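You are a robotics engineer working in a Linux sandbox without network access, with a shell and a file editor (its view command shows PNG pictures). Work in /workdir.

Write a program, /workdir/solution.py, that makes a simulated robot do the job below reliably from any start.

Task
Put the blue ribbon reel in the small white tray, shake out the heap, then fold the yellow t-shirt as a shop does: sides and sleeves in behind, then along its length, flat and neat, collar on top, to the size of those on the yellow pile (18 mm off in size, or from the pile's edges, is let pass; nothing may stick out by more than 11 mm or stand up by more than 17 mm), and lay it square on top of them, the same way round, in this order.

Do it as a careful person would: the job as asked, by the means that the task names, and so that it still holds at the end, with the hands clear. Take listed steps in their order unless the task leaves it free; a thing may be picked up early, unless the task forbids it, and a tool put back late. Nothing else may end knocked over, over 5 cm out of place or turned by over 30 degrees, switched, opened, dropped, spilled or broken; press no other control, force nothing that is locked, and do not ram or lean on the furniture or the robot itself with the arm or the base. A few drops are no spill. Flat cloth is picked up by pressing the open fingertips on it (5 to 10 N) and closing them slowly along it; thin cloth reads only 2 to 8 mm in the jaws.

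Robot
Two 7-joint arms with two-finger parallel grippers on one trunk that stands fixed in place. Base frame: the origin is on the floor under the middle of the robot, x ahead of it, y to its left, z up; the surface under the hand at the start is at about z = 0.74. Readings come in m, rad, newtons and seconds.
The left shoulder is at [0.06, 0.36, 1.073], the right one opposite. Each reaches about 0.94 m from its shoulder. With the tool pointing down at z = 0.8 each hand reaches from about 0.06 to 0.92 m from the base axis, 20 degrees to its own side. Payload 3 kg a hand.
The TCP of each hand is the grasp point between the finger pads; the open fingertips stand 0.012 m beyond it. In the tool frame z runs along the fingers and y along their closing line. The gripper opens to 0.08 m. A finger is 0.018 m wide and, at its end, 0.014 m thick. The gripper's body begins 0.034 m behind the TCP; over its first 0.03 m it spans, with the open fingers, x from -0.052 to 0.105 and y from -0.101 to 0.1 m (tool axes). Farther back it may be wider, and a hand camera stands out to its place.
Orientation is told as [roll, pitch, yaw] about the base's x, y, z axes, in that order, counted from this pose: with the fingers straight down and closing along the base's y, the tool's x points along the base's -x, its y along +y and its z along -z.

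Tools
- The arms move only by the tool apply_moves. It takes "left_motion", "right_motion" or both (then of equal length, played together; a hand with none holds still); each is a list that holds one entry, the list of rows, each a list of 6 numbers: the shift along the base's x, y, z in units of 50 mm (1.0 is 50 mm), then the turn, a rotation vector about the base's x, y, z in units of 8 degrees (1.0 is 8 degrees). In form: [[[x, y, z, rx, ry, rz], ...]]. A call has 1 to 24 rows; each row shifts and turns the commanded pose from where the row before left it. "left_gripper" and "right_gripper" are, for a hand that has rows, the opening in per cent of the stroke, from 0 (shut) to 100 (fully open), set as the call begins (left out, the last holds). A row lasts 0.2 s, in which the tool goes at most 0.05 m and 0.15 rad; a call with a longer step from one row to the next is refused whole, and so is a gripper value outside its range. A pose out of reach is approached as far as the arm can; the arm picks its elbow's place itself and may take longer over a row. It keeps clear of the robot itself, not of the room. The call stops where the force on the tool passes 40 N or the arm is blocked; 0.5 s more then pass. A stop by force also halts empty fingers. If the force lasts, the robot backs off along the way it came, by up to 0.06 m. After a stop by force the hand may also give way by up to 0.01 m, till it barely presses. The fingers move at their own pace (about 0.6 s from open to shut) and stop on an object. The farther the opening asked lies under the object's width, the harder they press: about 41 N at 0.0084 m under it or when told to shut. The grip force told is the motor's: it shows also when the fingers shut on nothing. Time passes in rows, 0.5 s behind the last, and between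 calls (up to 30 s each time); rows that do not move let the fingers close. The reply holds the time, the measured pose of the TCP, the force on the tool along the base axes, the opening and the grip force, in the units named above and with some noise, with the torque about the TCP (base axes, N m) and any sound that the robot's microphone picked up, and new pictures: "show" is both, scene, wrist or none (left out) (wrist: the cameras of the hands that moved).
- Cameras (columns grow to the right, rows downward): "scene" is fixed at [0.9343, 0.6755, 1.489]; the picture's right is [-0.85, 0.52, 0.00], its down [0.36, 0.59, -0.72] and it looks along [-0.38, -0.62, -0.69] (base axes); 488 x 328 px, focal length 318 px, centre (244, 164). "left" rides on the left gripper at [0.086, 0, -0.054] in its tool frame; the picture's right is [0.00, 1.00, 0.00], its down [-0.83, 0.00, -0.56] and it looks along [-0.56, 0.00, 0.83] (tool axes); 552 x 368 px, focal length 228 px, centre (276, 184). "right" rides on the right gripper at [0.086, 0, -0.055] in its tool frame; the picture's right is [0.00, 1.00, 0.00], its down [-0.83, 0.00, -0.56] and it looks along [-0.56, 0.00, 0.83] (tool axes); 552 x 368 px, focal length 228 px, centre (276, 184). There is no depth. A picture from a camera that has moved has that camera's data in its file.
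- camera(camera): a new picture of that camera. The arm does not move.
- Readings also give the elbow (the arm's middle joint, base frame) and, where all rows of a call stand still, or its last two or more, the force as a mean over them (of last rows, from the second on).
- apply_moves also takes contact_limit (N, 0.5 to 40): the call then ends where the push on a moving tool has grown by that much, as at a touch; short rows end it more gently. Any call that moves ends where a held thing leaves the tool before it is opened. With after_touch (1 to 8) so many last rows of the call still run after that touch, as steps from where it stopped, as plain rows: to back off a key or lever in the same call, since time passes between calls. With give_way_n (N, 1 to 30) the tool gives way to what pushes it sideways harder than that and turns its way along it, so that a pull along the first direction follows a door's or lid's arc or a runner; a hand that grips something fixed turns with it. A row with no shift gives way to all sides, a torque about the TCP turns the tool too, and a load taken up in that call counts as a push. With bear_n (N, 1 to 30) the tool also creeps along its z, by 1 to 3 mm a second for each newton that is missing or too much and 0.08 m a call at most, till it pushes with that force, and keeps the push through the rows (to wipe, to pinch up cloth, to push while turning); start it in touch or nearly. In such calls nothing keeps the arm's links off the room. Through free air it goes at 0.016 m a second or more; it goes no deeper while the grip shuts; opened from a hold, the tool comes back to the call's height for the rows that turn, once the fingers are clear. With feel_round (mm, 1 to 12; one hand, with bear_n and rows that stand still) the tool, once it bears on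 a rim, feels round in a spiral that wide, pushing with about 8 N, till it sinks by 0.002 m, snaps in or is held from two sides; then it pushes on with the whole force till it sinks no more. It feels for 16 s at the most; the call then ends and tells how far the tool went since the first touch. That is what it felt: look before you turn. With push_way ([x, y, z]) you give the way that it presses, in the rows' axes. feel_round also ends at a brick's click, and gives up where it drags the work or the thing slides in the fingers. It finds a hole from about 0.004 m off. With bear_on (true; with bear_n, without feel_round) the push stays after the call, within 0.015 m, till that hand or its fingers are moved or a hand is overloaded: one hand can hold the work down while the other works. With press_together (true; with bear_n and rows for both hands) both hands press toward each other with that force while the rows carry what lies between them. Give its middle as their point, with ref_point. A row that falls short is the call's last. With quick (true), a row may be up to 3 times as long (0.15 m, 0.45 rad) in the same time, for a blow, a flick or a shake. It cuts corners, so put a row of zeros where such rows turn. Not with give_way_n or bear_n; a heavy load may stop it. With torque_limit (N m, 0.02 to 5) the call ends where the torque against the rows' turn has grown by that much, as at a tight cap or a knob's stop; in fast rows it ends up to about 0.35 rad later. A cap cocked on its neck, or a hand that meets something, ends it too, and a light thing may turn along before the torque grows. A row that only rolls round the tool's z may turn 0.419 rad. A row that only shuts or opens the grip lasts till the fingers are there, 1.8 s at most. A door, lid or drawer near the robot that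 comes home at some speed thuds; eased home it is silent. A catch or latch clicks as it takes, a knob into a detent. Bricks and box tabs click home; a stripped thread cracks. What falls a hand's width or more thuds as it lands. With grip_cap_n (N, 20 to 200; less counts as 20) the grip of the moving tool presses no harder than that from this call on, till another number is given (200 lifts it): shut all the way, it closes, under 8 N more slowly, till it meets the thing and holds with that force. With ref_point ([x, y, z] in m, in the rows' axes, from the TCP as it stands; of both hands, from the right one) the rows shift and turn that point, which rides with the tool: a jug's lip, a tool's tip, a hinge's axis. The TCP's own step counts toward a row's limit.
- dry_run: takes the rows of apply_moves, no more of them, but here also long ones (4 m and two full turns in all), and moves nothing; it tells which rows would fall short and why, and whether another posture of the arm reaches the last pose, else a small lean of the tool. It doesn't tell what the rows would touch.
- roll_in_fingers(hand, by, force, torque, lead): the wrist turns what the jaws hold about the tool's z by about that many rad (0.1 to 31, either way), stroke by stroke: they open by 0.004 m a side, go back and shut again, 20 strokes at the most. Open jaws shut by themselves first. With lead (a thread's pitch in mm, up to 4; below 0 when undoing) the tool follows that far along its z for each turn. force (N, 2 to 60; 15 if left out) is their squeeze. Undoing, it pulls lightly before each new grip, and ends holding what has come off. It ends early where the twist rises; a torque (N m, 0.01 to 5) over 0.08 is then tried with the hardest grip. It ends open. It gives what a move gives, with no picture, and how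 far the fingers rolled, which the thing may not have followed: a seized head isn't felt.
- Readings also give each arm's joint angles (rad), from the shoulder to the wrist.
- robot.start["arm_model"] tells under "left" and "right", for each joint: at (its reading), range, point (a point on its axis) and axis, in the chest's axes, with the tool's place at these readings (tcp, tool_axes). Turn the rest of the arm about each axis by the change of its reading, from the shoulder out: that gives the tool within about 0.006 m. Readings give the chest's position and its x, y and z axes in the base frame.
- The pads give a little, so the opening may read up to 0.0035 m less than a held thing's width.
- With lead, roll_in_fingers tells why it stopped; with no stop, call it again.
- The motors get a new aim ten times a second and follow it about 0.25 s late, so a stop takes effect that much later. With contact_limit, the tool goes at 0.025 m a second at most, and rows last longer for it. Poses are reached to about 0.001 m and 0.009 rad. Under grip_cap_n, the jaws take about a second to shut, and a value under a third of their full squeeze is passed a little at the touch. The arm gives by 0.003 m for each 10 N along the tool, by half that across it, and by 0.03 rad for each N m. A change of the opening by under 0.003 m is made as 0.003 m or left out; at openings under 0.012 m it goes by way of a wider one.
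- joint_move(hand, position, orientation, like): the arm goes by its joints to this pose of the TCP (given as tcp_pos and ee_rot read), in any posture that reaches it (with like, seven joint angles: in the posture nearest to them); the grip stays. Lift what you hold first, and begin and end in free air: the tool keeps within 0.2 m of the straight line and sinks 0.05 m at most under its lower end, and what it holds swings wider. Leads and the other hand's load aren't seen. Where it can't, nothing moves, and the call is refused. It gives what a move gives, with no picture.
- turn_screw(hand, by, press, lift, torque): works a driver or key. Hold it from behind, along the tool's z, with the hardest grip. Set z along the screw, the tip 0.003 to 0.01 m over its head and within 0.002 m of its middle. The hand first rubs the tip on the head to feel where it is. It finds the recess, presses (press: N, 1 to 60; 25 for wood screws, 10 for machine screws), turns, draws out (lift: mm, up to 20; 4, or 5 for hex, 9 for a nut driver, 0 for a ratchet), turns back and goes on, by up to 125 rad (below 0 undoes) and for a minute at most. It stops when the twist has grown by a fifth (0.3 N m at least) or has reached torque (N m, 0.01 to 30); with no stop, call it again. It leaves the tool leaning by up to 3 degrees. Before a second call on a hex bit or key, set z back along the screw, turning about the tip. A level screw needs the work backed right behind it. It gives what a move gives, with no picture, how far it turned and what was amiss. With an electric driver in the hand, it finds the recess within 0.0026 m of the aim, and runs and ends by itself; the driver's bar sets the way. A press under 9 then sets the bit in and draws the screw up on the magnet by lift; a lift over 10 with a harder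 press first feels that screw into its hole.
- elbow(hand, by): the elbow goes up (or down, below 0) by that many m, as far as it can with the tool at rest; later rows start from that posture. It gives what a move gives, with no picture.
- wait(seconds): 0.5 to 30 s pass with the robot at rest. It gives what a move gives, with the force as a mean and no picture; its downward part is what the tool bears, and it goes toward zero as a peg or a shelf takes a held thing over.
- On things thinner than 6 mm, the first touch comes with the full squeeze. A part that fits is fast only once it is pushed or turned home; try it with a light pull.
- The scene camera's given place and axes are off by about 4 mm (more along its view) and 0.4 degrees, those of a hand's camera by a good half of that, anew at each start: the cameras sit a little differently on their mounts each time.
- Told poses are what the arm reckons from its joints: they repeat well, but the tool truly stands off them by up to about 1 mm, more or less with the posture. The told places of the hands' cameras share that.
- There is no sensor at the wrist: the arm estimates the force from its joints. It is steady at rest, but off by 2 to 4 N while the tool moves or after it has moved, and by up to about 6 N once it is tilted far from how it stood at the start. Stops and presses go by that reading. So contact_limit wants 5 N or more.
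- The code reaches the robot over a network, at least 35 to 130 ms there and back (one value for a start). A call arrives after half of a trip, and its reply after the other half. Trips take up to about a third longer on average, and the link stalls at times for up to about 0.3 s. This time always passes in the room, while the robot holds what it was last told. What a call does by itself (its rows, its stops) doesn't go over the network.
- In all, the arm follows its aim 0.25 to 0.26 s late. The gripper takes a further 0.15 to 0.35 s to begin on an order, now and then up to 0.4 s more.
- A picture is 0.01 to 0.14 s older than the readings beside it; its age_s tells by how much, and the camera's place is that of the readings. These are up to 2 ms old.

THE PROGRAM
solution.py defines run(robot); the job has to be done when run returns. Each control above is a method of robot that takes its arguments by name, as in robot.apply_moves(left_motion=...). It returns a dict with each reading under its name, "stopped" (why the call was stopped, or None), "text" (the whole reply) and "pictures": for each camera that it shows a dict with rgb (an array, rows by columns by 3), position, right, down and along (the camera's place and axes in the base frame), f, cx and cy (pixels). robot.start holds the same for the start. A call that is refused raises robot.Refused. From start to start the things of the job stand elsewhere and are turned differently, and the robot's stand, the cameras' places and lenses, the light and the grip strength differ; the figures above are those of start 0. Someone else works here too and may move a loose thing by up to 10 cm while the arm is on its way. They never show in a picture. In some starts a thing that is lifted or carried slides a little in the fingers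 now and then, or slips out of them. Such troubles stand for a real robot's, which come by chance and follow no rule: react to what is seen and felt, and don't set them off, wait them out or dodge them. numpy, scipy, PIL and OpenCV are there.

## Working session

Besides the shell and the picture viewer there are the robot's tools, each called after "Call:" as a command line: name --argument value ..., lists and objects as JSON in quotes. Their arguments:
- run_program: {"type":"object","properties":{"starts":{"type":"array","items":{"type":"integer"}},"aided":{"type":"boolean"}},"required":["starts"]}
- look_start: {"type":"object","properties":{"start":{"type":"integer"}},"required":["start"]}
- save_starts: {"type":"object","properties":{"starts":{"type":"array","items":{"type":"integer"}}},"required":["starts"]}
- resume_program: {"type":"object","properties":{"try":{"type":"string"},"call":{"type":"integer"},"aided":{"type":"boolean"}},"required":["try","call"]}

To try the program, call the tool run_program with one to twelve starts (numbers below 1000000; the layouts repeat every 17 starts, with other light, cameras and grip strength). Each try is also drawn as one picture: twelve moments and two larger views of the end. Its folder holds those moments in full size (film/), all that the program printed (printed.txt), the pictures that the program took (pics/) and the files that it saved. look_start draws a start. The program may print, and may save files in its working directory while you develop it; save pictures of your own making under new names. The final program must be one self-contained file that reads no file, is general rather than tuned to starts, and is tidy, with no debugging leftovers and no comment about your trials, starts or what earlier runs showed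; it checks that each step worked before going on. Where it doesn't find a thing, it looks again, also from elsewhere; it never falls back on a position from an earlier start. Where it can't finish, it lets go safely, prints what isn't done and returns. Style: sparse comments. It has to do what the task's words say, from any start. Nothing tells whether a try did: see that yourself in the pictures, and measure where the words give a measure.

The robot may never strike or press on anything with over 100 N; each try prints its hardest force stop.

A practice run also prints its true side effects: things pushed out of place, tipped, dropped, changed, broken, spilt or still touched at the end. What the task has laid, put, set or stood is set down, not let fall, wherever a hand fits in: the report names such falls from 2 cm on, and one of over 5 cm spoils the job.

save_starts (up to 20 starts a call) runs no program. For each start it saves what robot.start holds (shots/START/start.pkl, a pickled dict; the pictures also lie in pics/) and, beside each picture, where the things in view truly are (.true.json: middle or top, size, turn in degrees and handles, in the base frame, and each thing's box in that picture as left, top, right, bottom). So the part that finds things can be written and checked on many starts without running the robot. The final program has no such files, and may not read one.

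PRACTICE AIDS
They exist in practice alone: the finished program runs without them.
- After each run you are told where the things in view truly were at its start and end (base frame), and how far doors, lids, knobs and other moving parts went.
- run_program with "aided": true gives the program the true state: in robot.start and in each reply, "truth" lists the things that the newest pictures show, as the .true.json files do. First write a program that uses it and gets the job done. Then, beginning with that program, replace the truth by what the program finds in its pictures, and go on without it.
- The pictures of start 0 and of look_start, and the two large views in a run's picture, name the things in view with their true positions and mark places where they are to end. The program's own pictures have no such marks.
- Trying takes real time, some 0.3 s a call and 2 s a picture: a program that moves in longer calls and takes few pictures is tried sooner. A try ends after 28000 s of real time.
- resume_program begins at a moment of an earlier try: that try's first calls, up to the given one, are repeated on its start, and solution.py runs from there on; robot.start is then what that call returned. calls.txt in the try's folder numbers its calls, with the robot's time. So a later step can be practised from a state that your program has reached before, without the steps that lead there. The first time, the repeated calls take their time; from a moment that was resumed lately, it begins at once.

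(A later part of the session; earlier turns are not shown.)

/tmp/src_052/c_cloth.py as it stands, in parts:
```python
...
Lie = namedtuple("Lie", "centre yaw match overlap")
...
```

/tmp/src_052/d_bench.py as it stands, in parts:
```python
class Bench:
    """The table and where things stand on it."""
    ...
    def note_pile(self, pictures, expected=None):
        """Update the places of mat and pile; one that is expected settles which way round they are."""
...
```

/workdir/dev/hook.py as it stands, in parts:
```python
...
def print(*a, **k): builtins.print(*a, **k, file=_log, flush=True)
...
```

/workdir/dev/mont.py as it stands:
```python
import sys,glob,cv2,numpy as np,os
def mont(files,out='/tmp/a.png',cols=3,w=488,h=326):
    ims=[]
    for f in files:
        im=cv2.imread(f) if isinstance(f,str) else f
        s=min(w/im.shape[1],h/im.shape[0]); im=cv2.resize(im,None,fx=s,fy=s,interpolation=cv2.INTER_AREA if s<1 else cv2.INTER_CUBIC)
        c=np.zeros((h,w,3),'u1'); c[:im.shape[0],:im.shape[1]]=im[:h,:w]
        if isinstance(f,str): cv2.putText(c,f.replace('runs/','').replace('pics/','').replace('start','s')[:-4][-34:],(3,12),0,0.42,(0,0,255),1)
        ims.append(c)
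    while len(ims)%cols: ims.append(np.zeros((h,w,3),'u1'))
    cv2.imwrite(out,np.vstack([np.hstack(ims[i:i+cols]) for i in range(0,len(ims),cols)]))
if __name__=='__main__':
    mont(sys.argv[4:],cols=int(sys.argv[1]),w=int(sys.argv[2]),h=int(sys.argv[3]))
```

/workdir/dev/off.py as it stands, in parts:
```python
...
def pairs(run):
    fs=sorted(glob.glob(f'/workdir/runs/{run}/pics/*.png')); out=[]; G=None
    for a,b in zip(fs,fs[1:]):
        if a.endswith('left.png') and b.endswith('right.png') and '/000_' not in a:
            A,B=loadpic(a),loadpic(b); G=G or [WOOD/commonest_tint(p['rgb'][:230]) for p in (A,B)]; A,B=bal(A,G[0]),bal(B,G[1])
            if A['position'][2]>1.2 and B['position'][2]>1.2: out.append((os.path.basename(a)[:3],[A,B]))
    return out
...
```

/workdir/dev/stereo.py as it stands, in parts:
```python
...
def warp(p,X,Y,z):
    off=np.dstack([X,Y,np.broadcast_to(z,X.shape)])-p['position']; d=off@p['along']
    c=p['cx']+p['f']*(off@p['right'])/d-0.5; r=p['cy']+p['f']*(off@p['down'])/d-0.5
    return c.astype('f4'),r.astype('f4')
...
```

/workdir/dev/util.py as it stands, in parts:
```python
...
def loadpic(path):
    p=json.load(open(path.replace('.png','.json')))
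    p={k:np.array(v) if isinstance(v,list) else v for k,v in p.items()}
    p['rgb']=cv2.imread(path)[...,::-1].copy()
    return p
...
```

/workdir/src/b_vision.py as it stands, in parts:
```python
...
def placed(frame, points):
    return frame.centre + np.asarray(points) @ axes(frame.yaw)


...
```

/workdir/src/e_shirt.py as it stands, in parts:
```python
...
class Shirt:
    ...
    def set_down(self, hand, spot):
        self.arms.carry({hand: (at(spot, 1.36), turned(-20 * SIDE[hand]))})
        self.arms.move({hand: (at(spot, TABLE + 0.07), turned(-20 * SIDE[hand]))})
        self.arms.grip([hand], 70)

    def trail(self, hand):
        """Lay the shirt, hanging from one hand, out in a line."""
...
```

```bash
cd /workdir && cat > dev/sum2.sh <<'E'
#!/bin/sh
for r in "$@"; do echo "=== $r"; sed '/^Traceback/,$d' /workdir/runs/$r/log.txt | grep -v '^  #\|^TRUE\|^= pile\|^> lift \|^> slide\|^> look_at\|^> spread_by\|^> lift_by\|edge_line\|^> bring\|^= seen_in\|^> pick\|^> put\|^> survey\|^> make_room\|^T far\|^T leaned\|^T both\|^T strip\|^> take_middle\|^> fold_onto\|^> work_on\|^> start_afresh\|^= best_hold\|^T laid\|^> check\|^> fold_far\|PROFILE half\|^> let_go\|^> take_back\|^= find_strip' | sed 's/, 0.752\],R)/]/g; s/{left:(\[/{[/; s/right:(//; s/^= fit_shirt Lie(\[[^]]*\],/(/; s/^> spread {[^}]*} \([0-9.]*\).*/S\1/; s/^> trail.*/trail/; s/^> set_down.*/down/; s/^> fold_near.*real/FOLD/; s/PROFILE strip.*width/W/' | awk '/^\(|^S[0-9]|^trail|^down|^FOLD/{printf "%s ",$0; n=1; next} {if(n)print ""; n=0; print}' | cut -c1-420; done
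E
sh dev/sum2.sh 055_start93 055_start94 055_start95 055_start98 055_start100 055_start101
```

```text
=== 055_start93
(75.6,m0.17,ov0.205) trail (-45.3,m0.29,ov0.324) S0.620 (135.6,m0.43,ov0.557) S0.343 (107.7,m0.70,ov0.873) S0.423 (88.9,m0.62,ov0.729) FOLD 968 (84.5,m0.94,ov0.954) 
W [200, 199, 199, 202, 203, 200, 201, 202]
GAPS 0.0068 0.0068
T patted own ( 100   45  56) (  96  -64  60) (  27   32  67) (  24  -31  54) neck ( 113   -3  50) corners (-123 -101  64) (-114  106  65) (  95 -115  52) ( 102  102  64) top 0.819 real 1676
EXTENT [-123. -111.] [124. 110.] print [-28.   5.]
= packet_errors [0.004, 0.003, 0.006, 0.012]
PASSED real 1688
Folding the shirt again: FORCED
down (108.5,m0.17,ov0.146) trail (-28.3,m0.26,ov0.296) S0.620 (156.3,m0.36,ov0.516) S0.620 (99.1,m0.71,ov0.898) S0.423 (92.1,m0.63,ov0.776) FOLD 2844 (82.6,m0.95,ov0.958) 
W [203, 200, 200, 199, 196, 193, 196, 202]
GAPS 0.008 0.0061
T patted own (  98   39  57) (  97  -51  59) (  30   31  67) (  38  -48  61) neck ( 116   -8  45) corners (-122  -96  65) (-120   99  70) ( 109 -105  62) ( 106  104  62) top 0.819 real 3480
EXTENT [-122. -107.] [128. 104.] print [-29.  -2.]
= packet_errors [0.006, 0.007, -0.004, 0.011]
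PASSED real 3493
=== 055_start94
Trying the reel again: a move was stopped: stopped in row 2 (right hand): the held thing left the tool; the commanded pose is now the measured one
(-102.0,m0.18,ov0.148) trail (24.4,m0.30,ov0.279) S0.620 (8.6,m0.56,ov0.682) S0.311 (-157.0,m0.61,ov0.881) S0.423 (-91.6,m0.45,ov0.685) FOLD 1014 (-84.1,m0.97,ov0.961) 
W [199, 202, 203, 202, 203, 203, 206, 206]
GAPS 0.0031 0.0065
T patted own (  93   49  60) (  84  -57  53) (  34   33  55) (  33  -50  62) neck ( 115   -2  41) corners (-120 -114  61) (-121   97  56) ( 100 -112  52) ( 101  107  64) top 0.82 real 1707
EXTENT [-130. -115.] [118. 113.] print [-37.  -1.]
= packet_errors [0.008, 0.004, 0.013, 0.003]
Folding the shirt again: the shirt does not lie square on the pile
down 
Trying the mat again: a move was stopped: stopped in row 4 (right hand): the force on the tool passed its limit at 40 N (the readings are from after the stop); the commanded pose is now the measured one
(-128.2,m0.18,ov0.183) trail (-74.0,m0.25,ov0.218) trail (2.6,m0.24,ov0.232) trail (127.8,m0.25,ov0.318) S0.620 (-93.8,m0.25,ov0.537) S0.620 (14.9,m0.50,ov0.700) S0.311 (-158.4,m0.52,ov0.863) S0.423 (-89.6,m0.40,ov0.681) FOLD 3573 (-84.7,m0.96,ov0.950) 
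=== 055_start95
(74.8,m0.16,ov0.224) trail (-33.3,m0.31,ov0.300) S0.620 (125.7,m0.45,ov0.520) S0.343 (108.5,m0.53,ov0.777) S0.490 (-0.9,m0.65,ov0.739) S0.311 (161.1,m0.54,ov0.856) S0.423 (90.2,m0.43,ov0.691) FOLD 1321 (82.3,m0.89,ov0.957) 
W [175, 205, 205, 203, 200, 199, 201, 207]
GAPS 0.0076 0.0032
T patted own (  82   48  60) ( 100  -56  57) (  45   21  63) (  50  -37  56) neck ( 111    4  33) corners (-119  -98  62) (-120  109  57) ( 107 -102  61) (  98  115  48) top 0.82 real 2140
EXTENT [-128. -103.] [113. 116.] print [-33.   8.]
= packet_errors [0.009, -0.003, 0.005, 0.008]
PASSED real 2148
=== 055_start98
(-96.0,m0.20,ov0.201) trail (49.0,m0.26,ov0.395) S0.620 (-8.1,m0.61,ov0.708) S0.311 (161.9,m0.70,ov0.898) S0.423 (94.8,m0.53,ov0.677) S0.423 (90.4,m0.57,ov0.704) FOLD 1121 (83.1,m0.81,ov0.914) 
W [193, 191, 187, 182, 179, 177, 182, 195]
Shaking the shirt out again: the sides are not folded neatly
(80.5,m0.34,ov0.479) trail (-143.2,m0.29,ov0.384) S0.620 (-142.7,m0.30,ov0.508) S0.620 (-21.4,m0.45,ov0.731) S0.343 (107.0,m0.94,ov0.937) S0.423 (93.2,m0.58,ov0.728) FOLD 2407 (82.4,m0.92,ov0.958) 
W [205, 203, 201, 202, 200, 199, 201, 200]
GAPS 0.0078 0.0051
T patted own (  96   47  60) (  95  -46  57) (  38   51  67) (  44  -39  57) neck ( 119   12  44) corners (-119  -98  56) (-113  104  66) ( 113  -99  63) ( 101  118  57) top 0.822 real 3340
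EXTENT [-120. -108.] [124. 117.] print [-24.   5.]
= packet_errors [0.009, -0.001, 0.01, 0.016]
PASSED real 3348
=== 055_start100
down (68.1,m0.15,ov0.151) trail (-156.2,m0.23,ov0.226) trail (55.5,m0.22,ov0.401) S0.620 (-130.8,m0.41,ov0.435) S0.620 (-112.6,m0.57,ov0.872) S0.423 (-91.9,m0.60,ov0.753) FOLD 1593 (-83.0,m0.97,ov0.951) 
W [200, 199, 198, 196, 196, 197, 203, 206]
GAPS 0.0061 0.0036
T patted own (  95   43  60) (  97  -52  59) (  41   41  62) (  24  -45  61) neck ( 112    9  50) corners (-121 -102  58) (-122  101  66) ( 103 -104  66) ( 103  107  62) top 0.815 real 2266
EXTENT [-127. -111.] [122. 106.] print [-34.   3.]
= packet_errors [0.005, 0.005, 0.003, 0.006]
PASSED real 2275
=== 055_start101
(70.1,m0.16,ov0.223) trail (55.6,m0.25,ov0.392) S0.620 (-2.2,m0.56,ov0.706) S0.311 (154.0,m0.62,ov0.874) S0.423 (92.8,m0.48,ov0.691) S0.423 (90.8,m0.59,ov0.752) FOLD 1206 (82.9,m0.93,ov0.958) 
W [194, 186, 189, 191, 195, 196, 204, 207]
Shaking the shirt out again: the sides are not folded neatly
(-96.0,m0.34,ov0.503) trail (45.5,m0.21,ov0.289) S0.620 (-133.6,m0.45,ov0.667) S0.620 (2.0,m0.63,ov0.777) S0.311 (160.2,m0.82,ov0.922) S0.423 (88.7,m0.56,ov0.714) FOLD 2597 (79.8,m0.91,ov0.961) 
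W [193, 203, 203, 201, 202, 200, 200, 199]
GAPS 0.0043 0.0057
T patted own (  68   52  67) (  90  -50  61) (  34   51  63) (  50  -35  59) neck ( 115    6  41) corners (-113 -103  58) (-117  109  58) ( 109 -103  60) ( 105  115  65) top 0.817 real 3196
EXTENT [-125. -101.] [122. 119.] print [-29.   4.]
= packet_errors [0.012, 0.004, 0.006, 0.011]
PASSED real 3203
```

View /tmp/a.png

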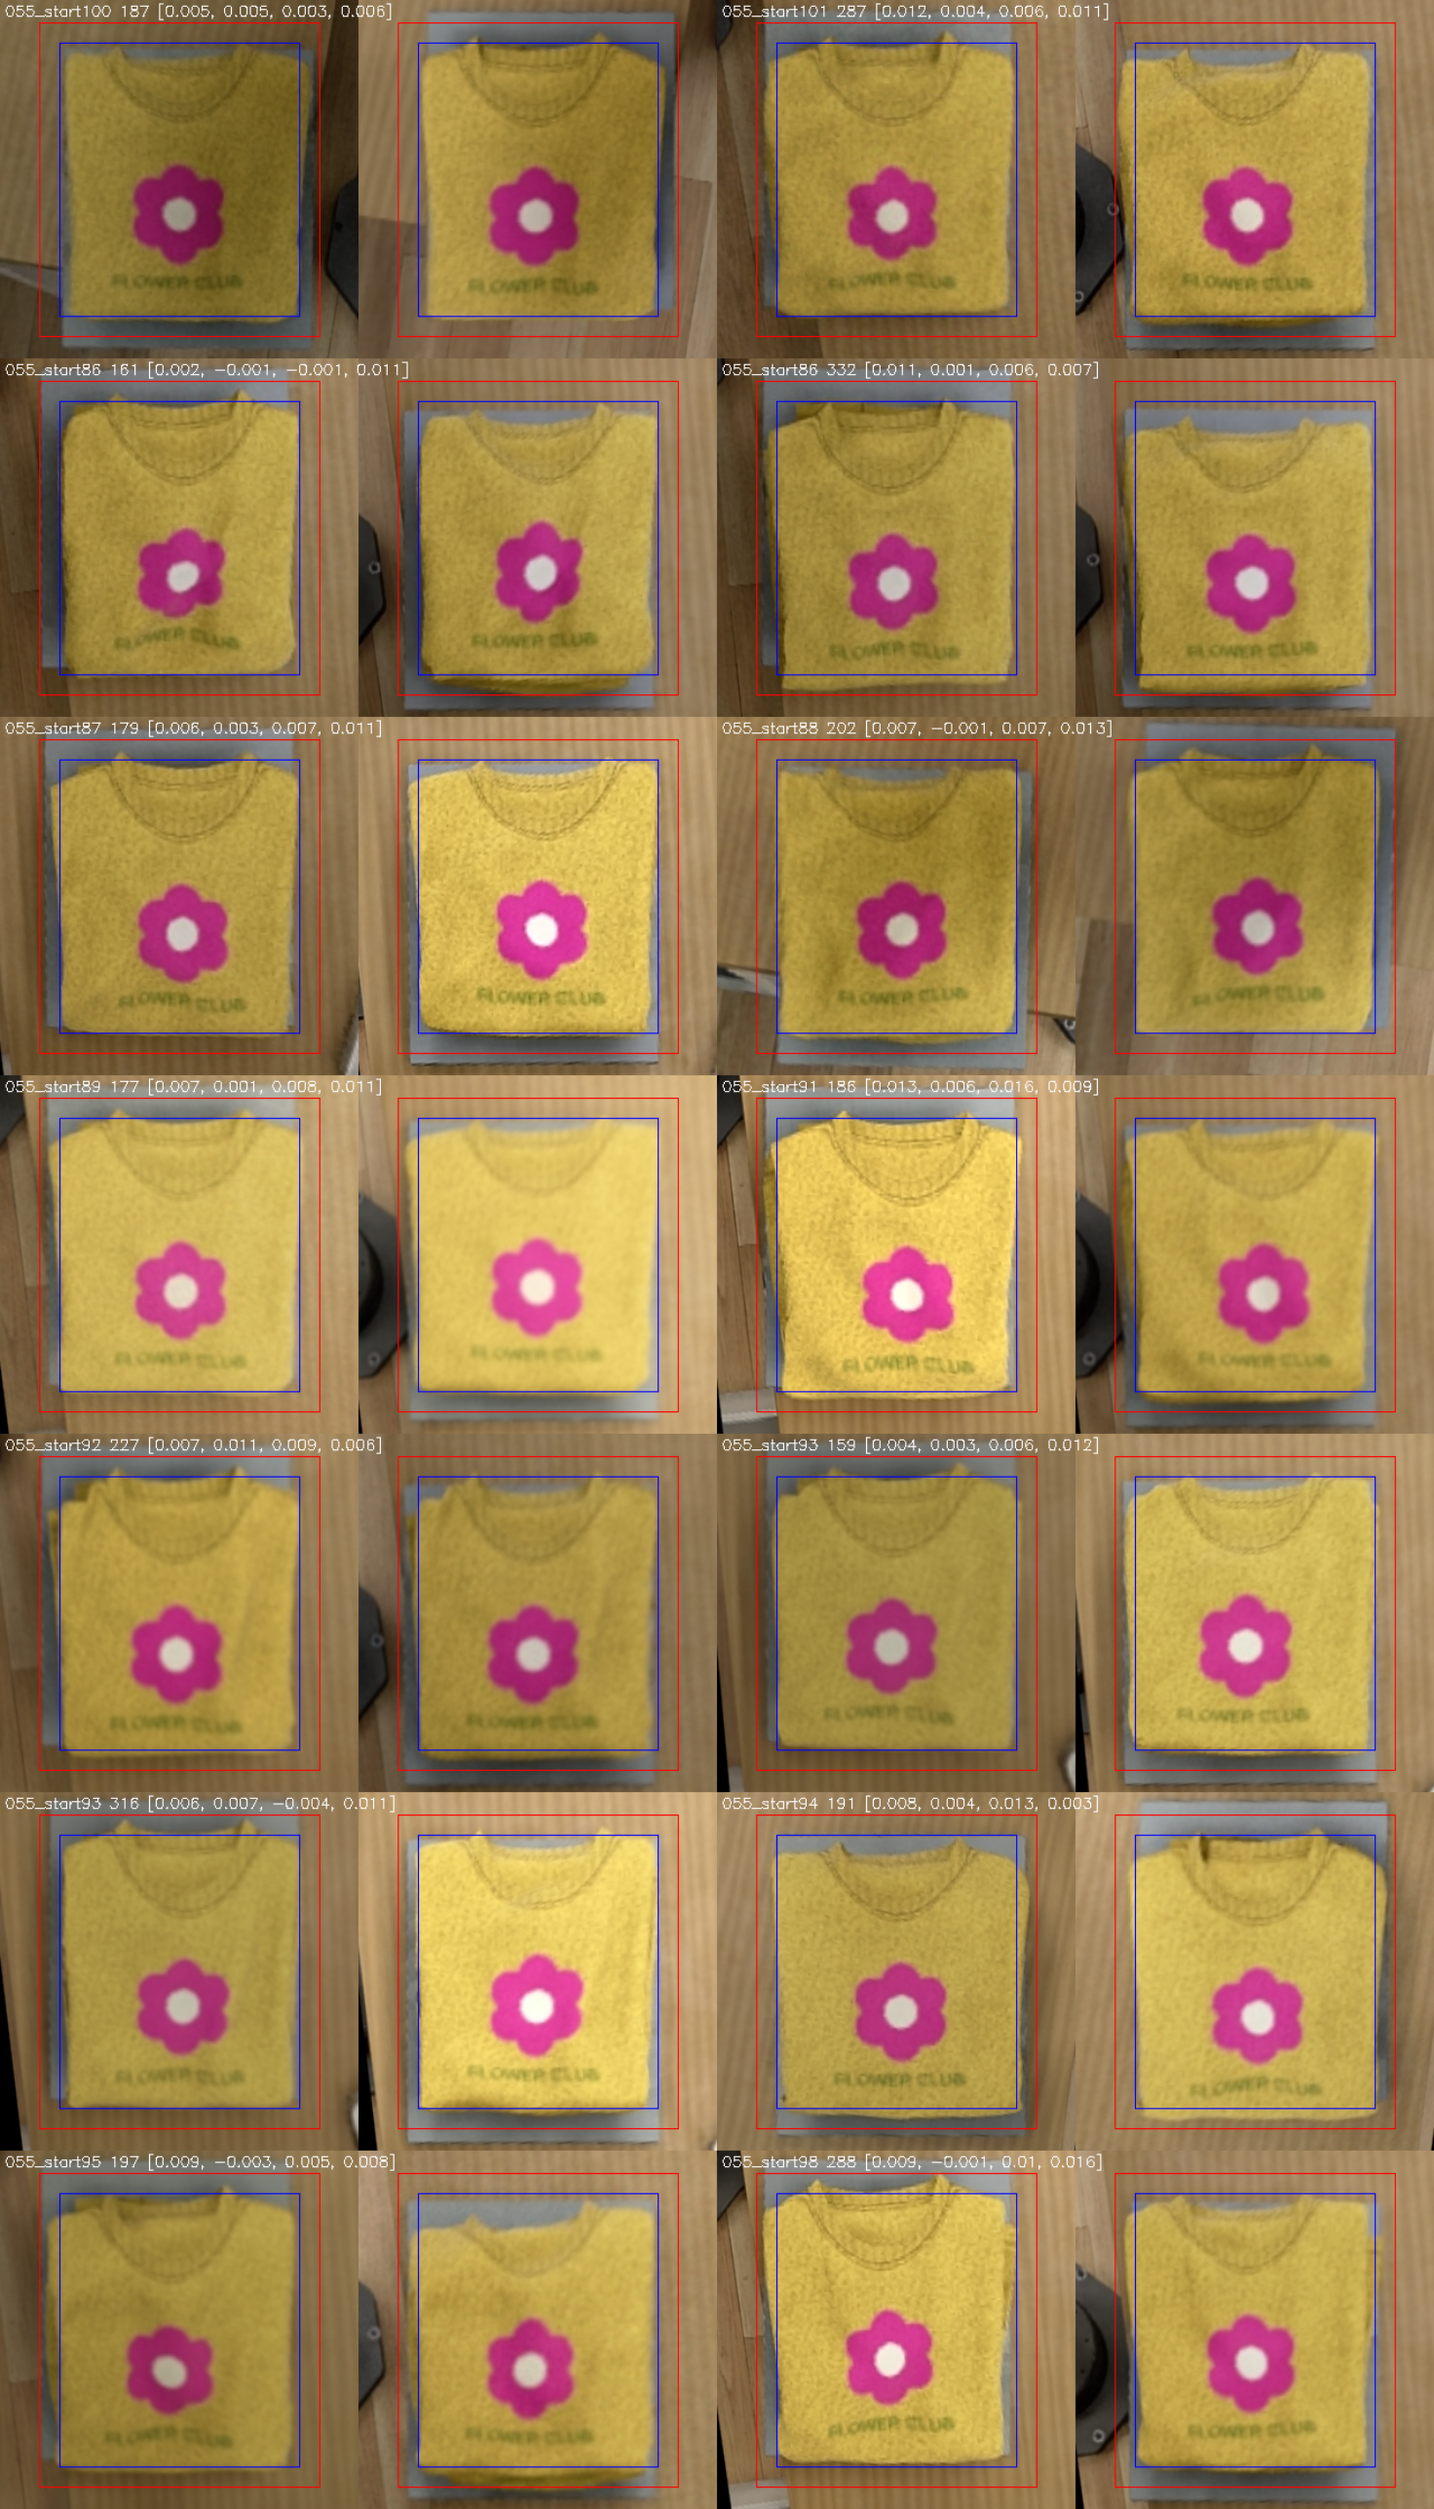

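```bash
cd /workdir && grep -h "^T strip" runs/055*/log.txt | cut -c1-170; grep -h "^T patted" runs/055*/log.txt | cut -c1-182; for s in 88 94; do echo; sed -n 1,32p runs/055_start$s/log.txt | grep -v "^TRUE\|^= pile" | cut -c1-200; done
```

```text
T strip  own (-227   32   2) (-227  -34   1) ( 153   53   5) ( 142  -34   5) neck ( 241    5   2) corners (-233  -98   5) (-232  101  14) ( 225  -98   8) ( 237   96  15) 
T strip  own (-202   21   4) (-220  -53   9) ( 146   37   5) ( 140  -53   1) neck ( 239   -3   2) corners (-236 -102   5) (-207   91  12) ( 227 -103  16) ( 234   95   3) 
T strip  own (-238   40   5) (-227  -49   1) ( 138   37  13) ( 131   -4   1) neck ( 235   -4   2) corners (-227 -100   7) (-236   92   8) ( 232 -102  13) ( 227   94   6) 
T strip  own (-232   33   2) (-201  -54  16) ( 143   31  11) ( 143  -46   1) neck ( 241   -2   2) corners (-234  -92  18) (-234   96  18) ( 232 -101  19) ( 230  101   9) 
T strip  own (-237   37   2) (-231  -29   2) ( 150   43   5) ( 145  -57   1) neck ( 235   -7   2) corners (-236  -95  15) (-237   99  10) ( 234 -100  18) ( 222   99   7) 
T strip  own (-237   50   2) (-217  -39  10) ( 160   39   5) ( 139  -53   1) neck ( 243    9   2) corners (-231 -101   9) (-239  105   4) ( 231 -105  13) ( 226   85  11) 
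T strip  own (-227   50   2) (-231  -41   7) ( 153   56   1) ( 143  -44  10) neck ( 242   -1   2) corners (-234  -98   5) (-231   97  13) ( 232  -99  17) ( 233   99  18) 
T strip  own (-236   32   2) (-231  -33   1) ( 154   42   6) ( 146  -55   1) neck ( 238    0   2) corners (-234 -100  16) (-235   97   6) ( 231 -100  21) ( 225   99  16) 
T strip  own (-233   43   2) (-227  -18   1) ( 154   30   4) ( 143  -39   1) neck ( 239   -2   2) corners (-231 -100  13) (-233   93   8) ( 234 -106   6) ( 227   96  13) 
T strip  own (-239   48   7) (-226  -36   2) ( 149   50   6) ( 141  -51   4) neck ( 240   -1   2) corners (-233  -97  11) (-238   99  12) ( 230  -99   7) ( 222   99   3) 
T strip  own (-241   44   7) (-227  -47   2) ( 144   19  12) ( 124  -27   1) neck ( 236   -2   2) corners (-233  -97   7) (-238  100   5) ( 233 -101  17) ( 223   92   1) 
T strip  own (-234   32   2) (-229  -43   2) ( 145   30  13) ( 152  -50   2) neck ( 239   -8   2) corners (-228 -105   8) (-238   95   6) ( 235  -96  20) ( 226   98   5) 
T strip  own (-237   42   4) (-210  -37  13) ( 131   41   1) ( 147  -49   6) neck ( 242   -2   2) corners (-218  -96  12) (-235   92  16) ( 227  -99  19) ( 228   98  19) 
T strip  own (-195   16   8) (-232  -52   2) ( 159   16   8) ( 137  -51   1) neck ( 243   -1   2) corners (-234 -106  19) (-189   93  17) ( 230 -101  16) ( 233   98  11) 
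T strip  own (-238   45   2) (-229  -36   2) ( 150   45   9) ( 147  -50   1) neck ( 238    9   2) corners (-232 -106  13) (-238   97   8) ( 232 -103   8) ( 226   95  11) 
T patted own (  95   43  60) (  97  -52  59) (  41   41  62) (  24  -45  61) neck ( 112    9  50) corners (-121 -102  58) (-122  101  66) ( 103 -104  66) ( 103  107  62) top 0.815 re
T patted own (  68   52  67) (  90  -50  61) (  34   51  63) (  50  -35  59) neck ( 115    6  41) corners (-113 -103  58) (-117  109  58) ( 109 -103  60) ( 105  115  65) top 0.817 re
T patted own ( 101   42  54) (  96  -63  57) (  20   35  68) (  26   -7  58) neck ( 113   -9  45) corners (-110 -106  57) (-116   99  59) ( 109 -109  66) ( 107   91  67) top 0.822 re
T patted own (  83   58  57) (  80  -64  53) (  22   34  65) (  41  -40  55) neck ( 110    4  41) corners (-123 -101  64) (-130   99  59) ( 105 -104  60) (  97  112  61) top 0.816 re
T patted own ( 100   48  57) ( 100  -46  59) (  31   57  62) (  37  -38  59) neck ( 113  -10  51) corners (-121 -100  62) (-117   97  56) ( 108 -106  67) (  98  113  63) top 0.824 re
T patted own (  91   66  60) (  97  -38  55) (  51   47  56) (  35  -39  64) neck ( 118   11  42) corners (-109 -104  57) (-121  103  67) ( 119 -101  63) (  92  120  48) top 0.818 re
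T patted own (  94   53  56) (  98  -47  58) (  38   49  61) (  38  -38  58) neck ( 114   -4  49) corners (-114 -101  62) (-119  108  66) ( 107 -106  72) (  95  115  58) top 0.817 re
T patted own (  93   74  58) ( 107  -30  59) (  38   37  58) (  37  -35  58) neck ( 117  -10  53) corners (-116  -98  60) (-119   99  59) ( 107 -113  66) ( 102  109  68) top 0.818 re
T patted own (  99   69  56) (  97  -45  61) (  34   50  64) (  31  -44  60) neck ( 118   -2  49) corners (-122  -97  58) (-117  104  56) ( 109 -104  66) (  92  116  61) top 0.818 re
T patted own ( 100   45  56) (  96  -64  60) (  27   32  67) (  24  -31  54) neck ( 113   -3  50) corners (-123 -101  64) (-114  106  65) (  95 -115  52) ( 102  102  64) top 0.819 re
T patted own (  98   39  57) (  97  -51  59) (  30   31  67) (  38  -48  61) neck ( 116   -8  45) corners (-122  -96  65) (-120   99  70) ( 109 -105  62) ( 106  104  62) top 0.819 re
T patted own (  93   49  60) (  84  -57  53) (  34   33  55) (  33  -50  62) neck ( 115   -2  41) corners (-120 -114  61) (-121   97  56) ( 100 -112  52) ( 101  107  64) top 0.82 rea
T patted own (  82   48  60) ( 100  -56  57) (  45   21  63) (  50  -37  56) neck ( 111    4  33) corners (-119  -98  62) (-120  109  57) ( 107 -102  61) (  98  115  48) top 0.82 rea
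T patted own (  96   47  60) (  95  -46  57) (  38   51  67) (  44  -39  57) neck ( 119   12  44) corners (-119  -98  56) (-113  104  66) ( 113  -99  63) ( 101  118  57) top 0.822 re

  #1 t=1.1 wait {'seconds': 0.5}
> survey real 1
  #2 t=2.9 left_gr=100.0 right_g=100.0 l [0.45, 0.28, 1.22] [0, 10, 0] F[-0.7, -1.7, -0.9] g0.0799 r [0.45, -0.28, 1.219] [0, 10, 0] F[0.3, -0.2, -0.4] g0.0799  
= seen_in [0.4, -0.222, 0.789]
= seen_in [0.404, -0.23, 0.789]
  #5 t=6.0  l [0.44, 0.5, 1.08] [0, 0, 0] F[0.2, -1.9, 0.9] g0.0799  
> pick [0.4, -0.222, 0.789] 0 real 5
  #6 t=8.0 right_g=100.0 r [0.4, -0.222, 0.935] [0, 0, 22] F[-0.8, 1.1, 1.8] g0.0799  
= seen_in [0.404, -0.228, 0.789]
  #8 t=9.4 right_g=100.0 r [0.404, -0.228, 0.854] [0, 0, 21] F[-0.3, 0.5, 2.0] g0.0799  
= seen_in [0.406, -0.226, 0.789]
  #10 t=10.8  r [0.406, -0.226, 0.803] [0, 0, 21] F[-0.3, 1.0, 0.5] g0.0799  
  #11 t=12.8 right_g=0.0 r [0.406, -0.226, 0.803] [0, 0, 21] F[-0.4, 0.9, 0.5] g0.0494  
> put 0 real 11
  #12 t=14.1  r [0.405, -0.226, 0.891] [0, 0, 21] F[-0.4, 0.2, 1.6] g0.0396 stopped in row 2 (right hand): the held thing left the tool; the commanded pose is now the measured one stopped in row 2 (ri
Trying the reel again: a move was stopped: stopped in row 2 (right hand): the held thing left the tool; the commanded pose is now the measured one
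  #13 t=14.9  r [0.406, -0.226, 0.93] [0, 0, 21] F[0.1, 0.4, 0.1] g0.0000  
  #14 t=16.7  r [0.406, -0.226, 0.824] [0, 0, 21] F[-1.0, 1.4, 2.0] g0.0000  
  #15 t=17.7 contact=5 r [0.406, -0.227, 0.822] [0, 0, 21] F[-0.5, -0.7, 3.9] g0.0000 stopped in row 3 (right hand): the force on the tool passed its limit at 40 N (the readings are from after the sto
  #16 t=20.1 right_g=80.0 r [0.406, -0.227, 0.823] [0, 0, 21] F[0.2, 0.8, 1.4] g0.0643  
  #17 t=21.5  r [0.406, -0.226, 0.963] [0, 0, 21] F[-0.2, 0.9, -0.6] g0.0643  
  #18 t=24.5 left_gr=100.0 right_g=100.0 l [0.459, 0.181, 1.221] [0, 10, 0] F[0.3, -2.2, 0.7] g0.0799 r [0.46, -0.379, 1.22] [0, 10, 0] F[0.1, 0.0, 1.7] g0.0799  
= seen_in [0.402, -0.226, 0.789]
= seen_in [0.404, -0.232, 0.789]
  #21 t=28.6  l [0.442, 0.499, 1.08] [0, 0, 0] F[0.2, -3.3, 0.0] g0.0799  
> pick [0.402, -0.226, 0.789] 0 real 24
  #22 t=31.6 right_g=100.0 r [0.402, -0.226, 0.934] [0, 0, 21] F[-0.4, -0.9, 1.5] g0.0799  
= seen_in [0.406, -0.23, 0.789]

  #1 t=1.1 wait {'seconds': 0.5}
> survey real 1
  #2 t=3.3 left_gr=100.0 right_g=100.0 l [0.45, 0.28, 1.22] [0, 10, 0] F[0.2, -0.6, 0.6] g0.0799 r [0.45, -0.281, 1.219] [0, 10, 0] F[1.7, -2.8, -0.4] g0.0799  
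= seen_in [0.396, 0.108, 0.789]
= seen_in [0.398, 0.112, 0.789]
  #5 t=6.7  l [0.44, 0.499, 1.081] [0, 0, 0] F[-0.3, 0.1, 0.9] g0.0799  
> pick [0.396, 0.108, 0.789] 0 real 6
  #6 t=9.5 right_g=100.0 r [0.396, 0.108, 0.934] [0, 0, 54] F[1.1, -0.7, -0.2] g0.0799  
= seen_in [0.394, 0.114, 0.789]
  #8 t=11.0 right_g=100.0 r [0.394, 0.115, 0.853] [0, 0, 55] F[-0.1, -0.4, -0.6] g0.0799  
= seen_in [0.392, 0.114, 0.789]
  #10 t=12.6  r [0.392, 0.114, 0.805] [0, 0, 55] F[0.5, -0.5, 0.3] g0.0799  
  #11 t=14.6 right_g=0.0 r [0.392, 0.114, 0.805] [0, 0, 55] F[1.1, 0.1, -0.9] g0.0494  
> put 0 real 13
  #12 t=15.8  r [0.392, 0.114, 0.89] [0, 0, 55] F[0.2, -0.4, -0.3] g0.0394 stopped in row 2 (right hand): the held thing left the tool; the commanded pose is now the measured one stopped in row 2 (rig
Trying the reel again: a move was stopped: stopped in row 2 (right hand): the held thing left the tool; the commanded pose is now the measured one
  #13 t=16.7  r [0.392, 0.114, 0.928] [0, 0, 55] F[1.3, 0.0, -1.2] g0.0000  
  #14 t=18.5  r [0.392, 0.114, 0.825] [0, 0, 55] F[0.4, -0.7, -0.2] g0.0000  
  #15 t=19.6 contact=5 r [0.392, 0.114, 0.823] [0, 0, 55] F[0.2, -0.8, 0.7] g0.0000 stopped in row 2 (right hand): the force on the tool changed by as much as was asked; the commanded pose now lies on
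  #16 t=22.1 right_g=80.0 r [0.392, 0.114, 0.824] [0, 0, 55] F[0.8, -0.8, -1.1] g0.0638  
  #17 t=23.3  r [0.393, 0.114, 0.963] [0, 0, 54] F[1.1, -1.1, -1.6] g0.0638  
  #18 t=26.3 left_gr=100.0 right_g=100.0 l [0.46, 0.181, 1.22] [0, 10, 0] F[-0.5, 1.5, -0.5] g0.0799 r [0.459, -0.38, 1.22] [0, 10, 0] F[1.2, 0.3, -0.5] g0.0797  
= seen_in [0.396, 0.11, 0.789]
= seen_in [0.398, 0.114, 0.789]
  #21 t=29.8  l [0.44, 0.5, 1.08] [0, 0, 0] F[1.0, -1.9, 0.4] g0.0799  
> pick [0.396, 0.11, 0.789] 0 real 26
  #22 t=33.0 right_g=100.0 r [0.396, 0.11, 0.935] [0, 1, 55] F[0.7, -0.8, 0.4] g0.0797  
= seen_in [0.396, 0.114, 0.789]
```

```bash
cd /workdir && python3 - <<'E'
import json,glob
d=json.load(open(sorted(glob.glob('/workdir/shots/103/pics/*left.true.json'))[0]))
for t in (d if isinstance(d,list) else d.get('things',d)):
    if 'folded' in t['name'] or 'mat' in t['name']: print(t)
E
cat > /tmp/t.py <<'E'
exec(open('/workdir/dev/off.py').read())
ims=[]
for run,ns in (('055_start92',('003','004','007')),('055_start100',('003','004','007'))):
    ps=[loadpic(glob.glob(f'/workdir/runs/{run}/pics/{n}_*.png')[0]) for n in ns]
    b=Bench(None); b.note_pile(ps[:2])
    a=np.arange(0.17,-0.17,-0.0007); U,V=np.meshgrid(a,a,indexing='ij'); Q=placed(b.pile,np.dstack([U,V]))
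    import stereo as ST
    row=[cv2.remap(p['rgb'],*ST.warp(p,Q[...,0],Q[...,1],0.787),cv2.INTER_CUBIC)[...,::-1].copy() for p in ps]
    for im in row: cv2.rectangle(im,(243-153,243-174),(243+153,243+174),(255,0,0),1)
    ims.append(np.hstack(row))
cv2.imwrite('/tmp/a.png',np.vstack(ims))
E
python3 /tmp/t.py
```

```text
{'name': 'folded yellow t-shirt', 'centre': [0.578, 0.032, 0.779], 'size': [0.215, 0.244, 0.021], 'yaw': -75.0, 'tilt': 0, 'foot_top_z': [0.769, 0.789], 'box': [0, 26, 197, 208]}
{'name': 'folded yellow t-shirt', 'centre': [0.586, 0.041, 0.758], 'size': [0.215, 0.244, 0.021], 'yaw': -76.0, 'tilt': 0, 'foot_top_z': [0.746, 0.77], 'box': [108, 30, 203, 185]}
{'name': 'grey pile mat', 'centre': [0.582, 0.033, 0.744], 'size': [0.25, 0.3, 0.008], 'yaw': -76.0, 'tilt': 0, 'foot_top_z': [0.74, 0.748], 'box': [0, 0, 229, 219]}Traceback (most recent call last):
  File "/tmp/t.py", line 4, in <module>
    ps=[loadpic(glob.glob(f'/workdir/runs/{run}/pics/{n}_*.png')[0]) for n in ns]
                ~~~~~~~~~~~~~~~~~~~~~~~~~~~~~~~~~~~~~~~~~~~~~~~~^^^
IndexError: list index out of range
```

View /tmp/a.png

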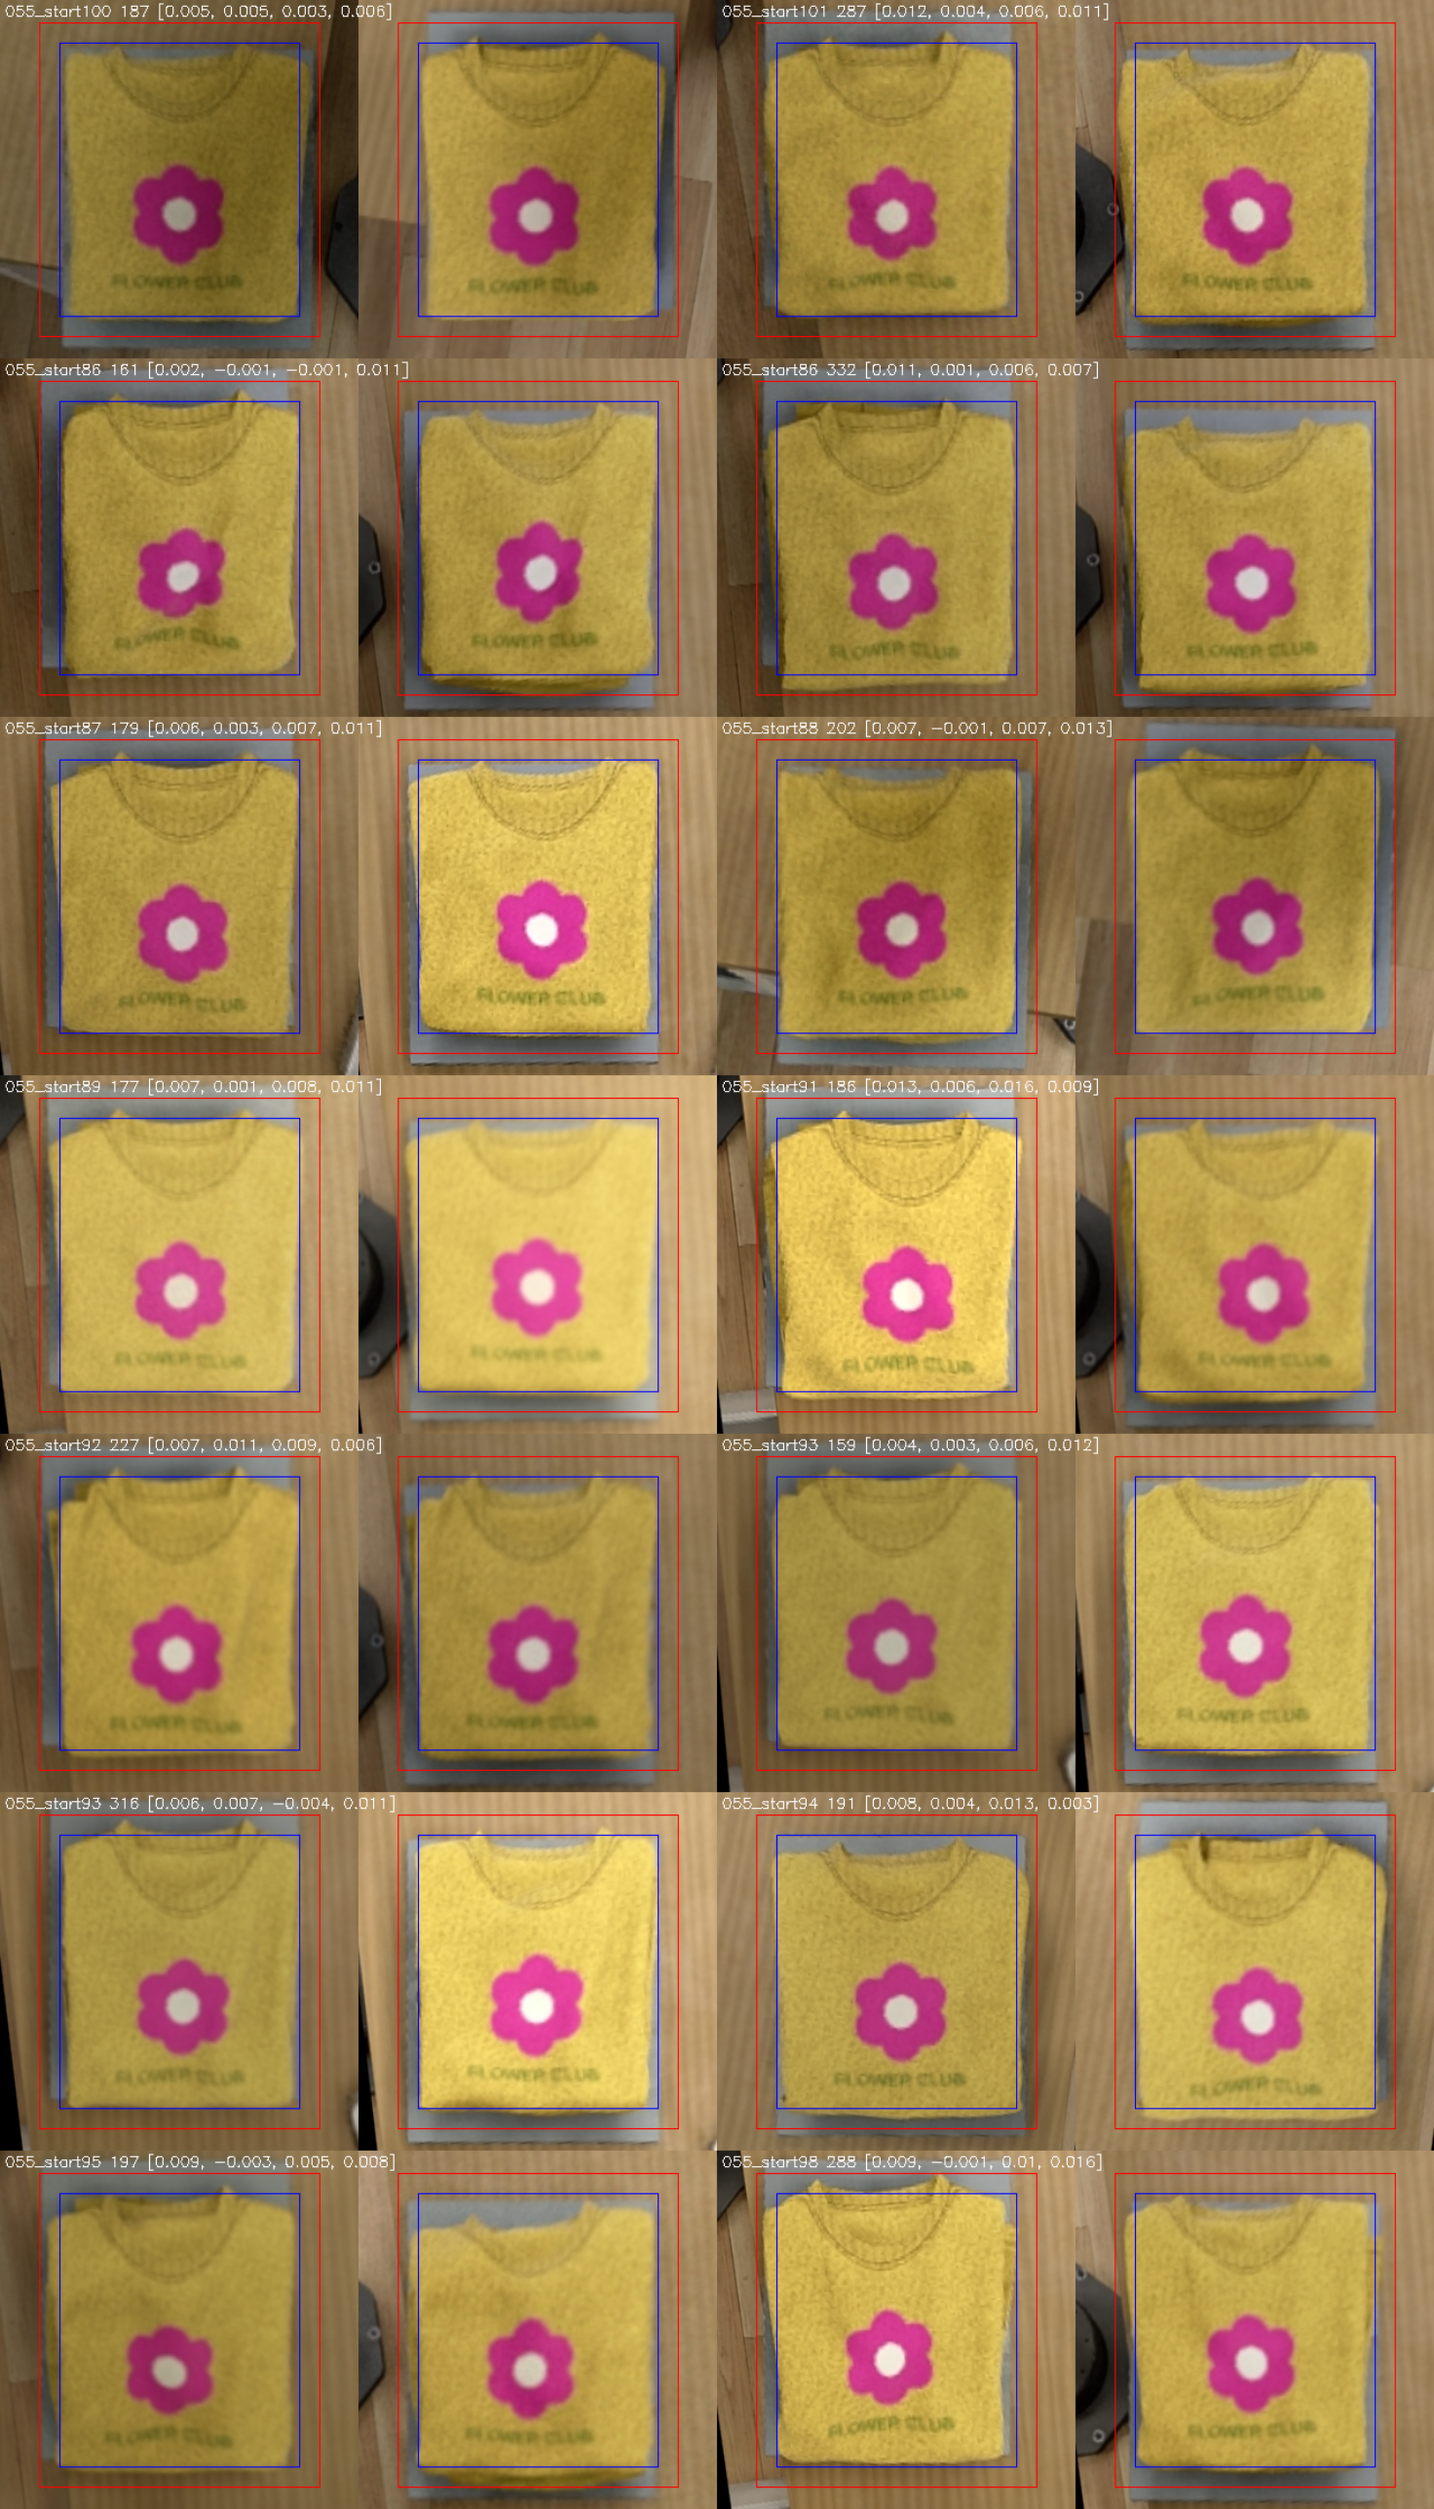

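```bash
cd /workdir && rm /tmp/a.png; cat > /tmp/t.py <<'E'
exec(open('/workdir/dev/off.py').read())
import stereo as ST
ims=[]
for run in ('055_start92','055_start100'):
    P=pairs(run); ps=P[1][1]+[P[4][1][1 if run=='055_start92' else 0]]
    row=[]
    for p in ps:
        b=Bench(None)
        if not b.note_pile([p]): row.append(np.zeros((400,400,3),'u1')); continue
        a=np.linspace(0.17,-0.17,400); U,V=np.meshgrid(a,a,indexing='ij'); Q=placed(b.mat,np.dstack([U,V]))
        im=cv2.remap(p['raw'],*ST.warp(p,Q[...,0],Q[...,1],0.787),cv2.INTER_CUBIC)[...,::-1].copy()
        k=400/0.34; cv2.rectangle(im,(int(200-.1075*k),int(200-.122*k)),(int(200+.1075*k),int(200+.122*k)),(255,0,0),1); row.append(im)
    ims.append(np.hstack(row))
cv2.imwrite('/tmp/a.png',np.vstack(ims))
E
python3 /tmp/t.py
```

```text
(no output)
```

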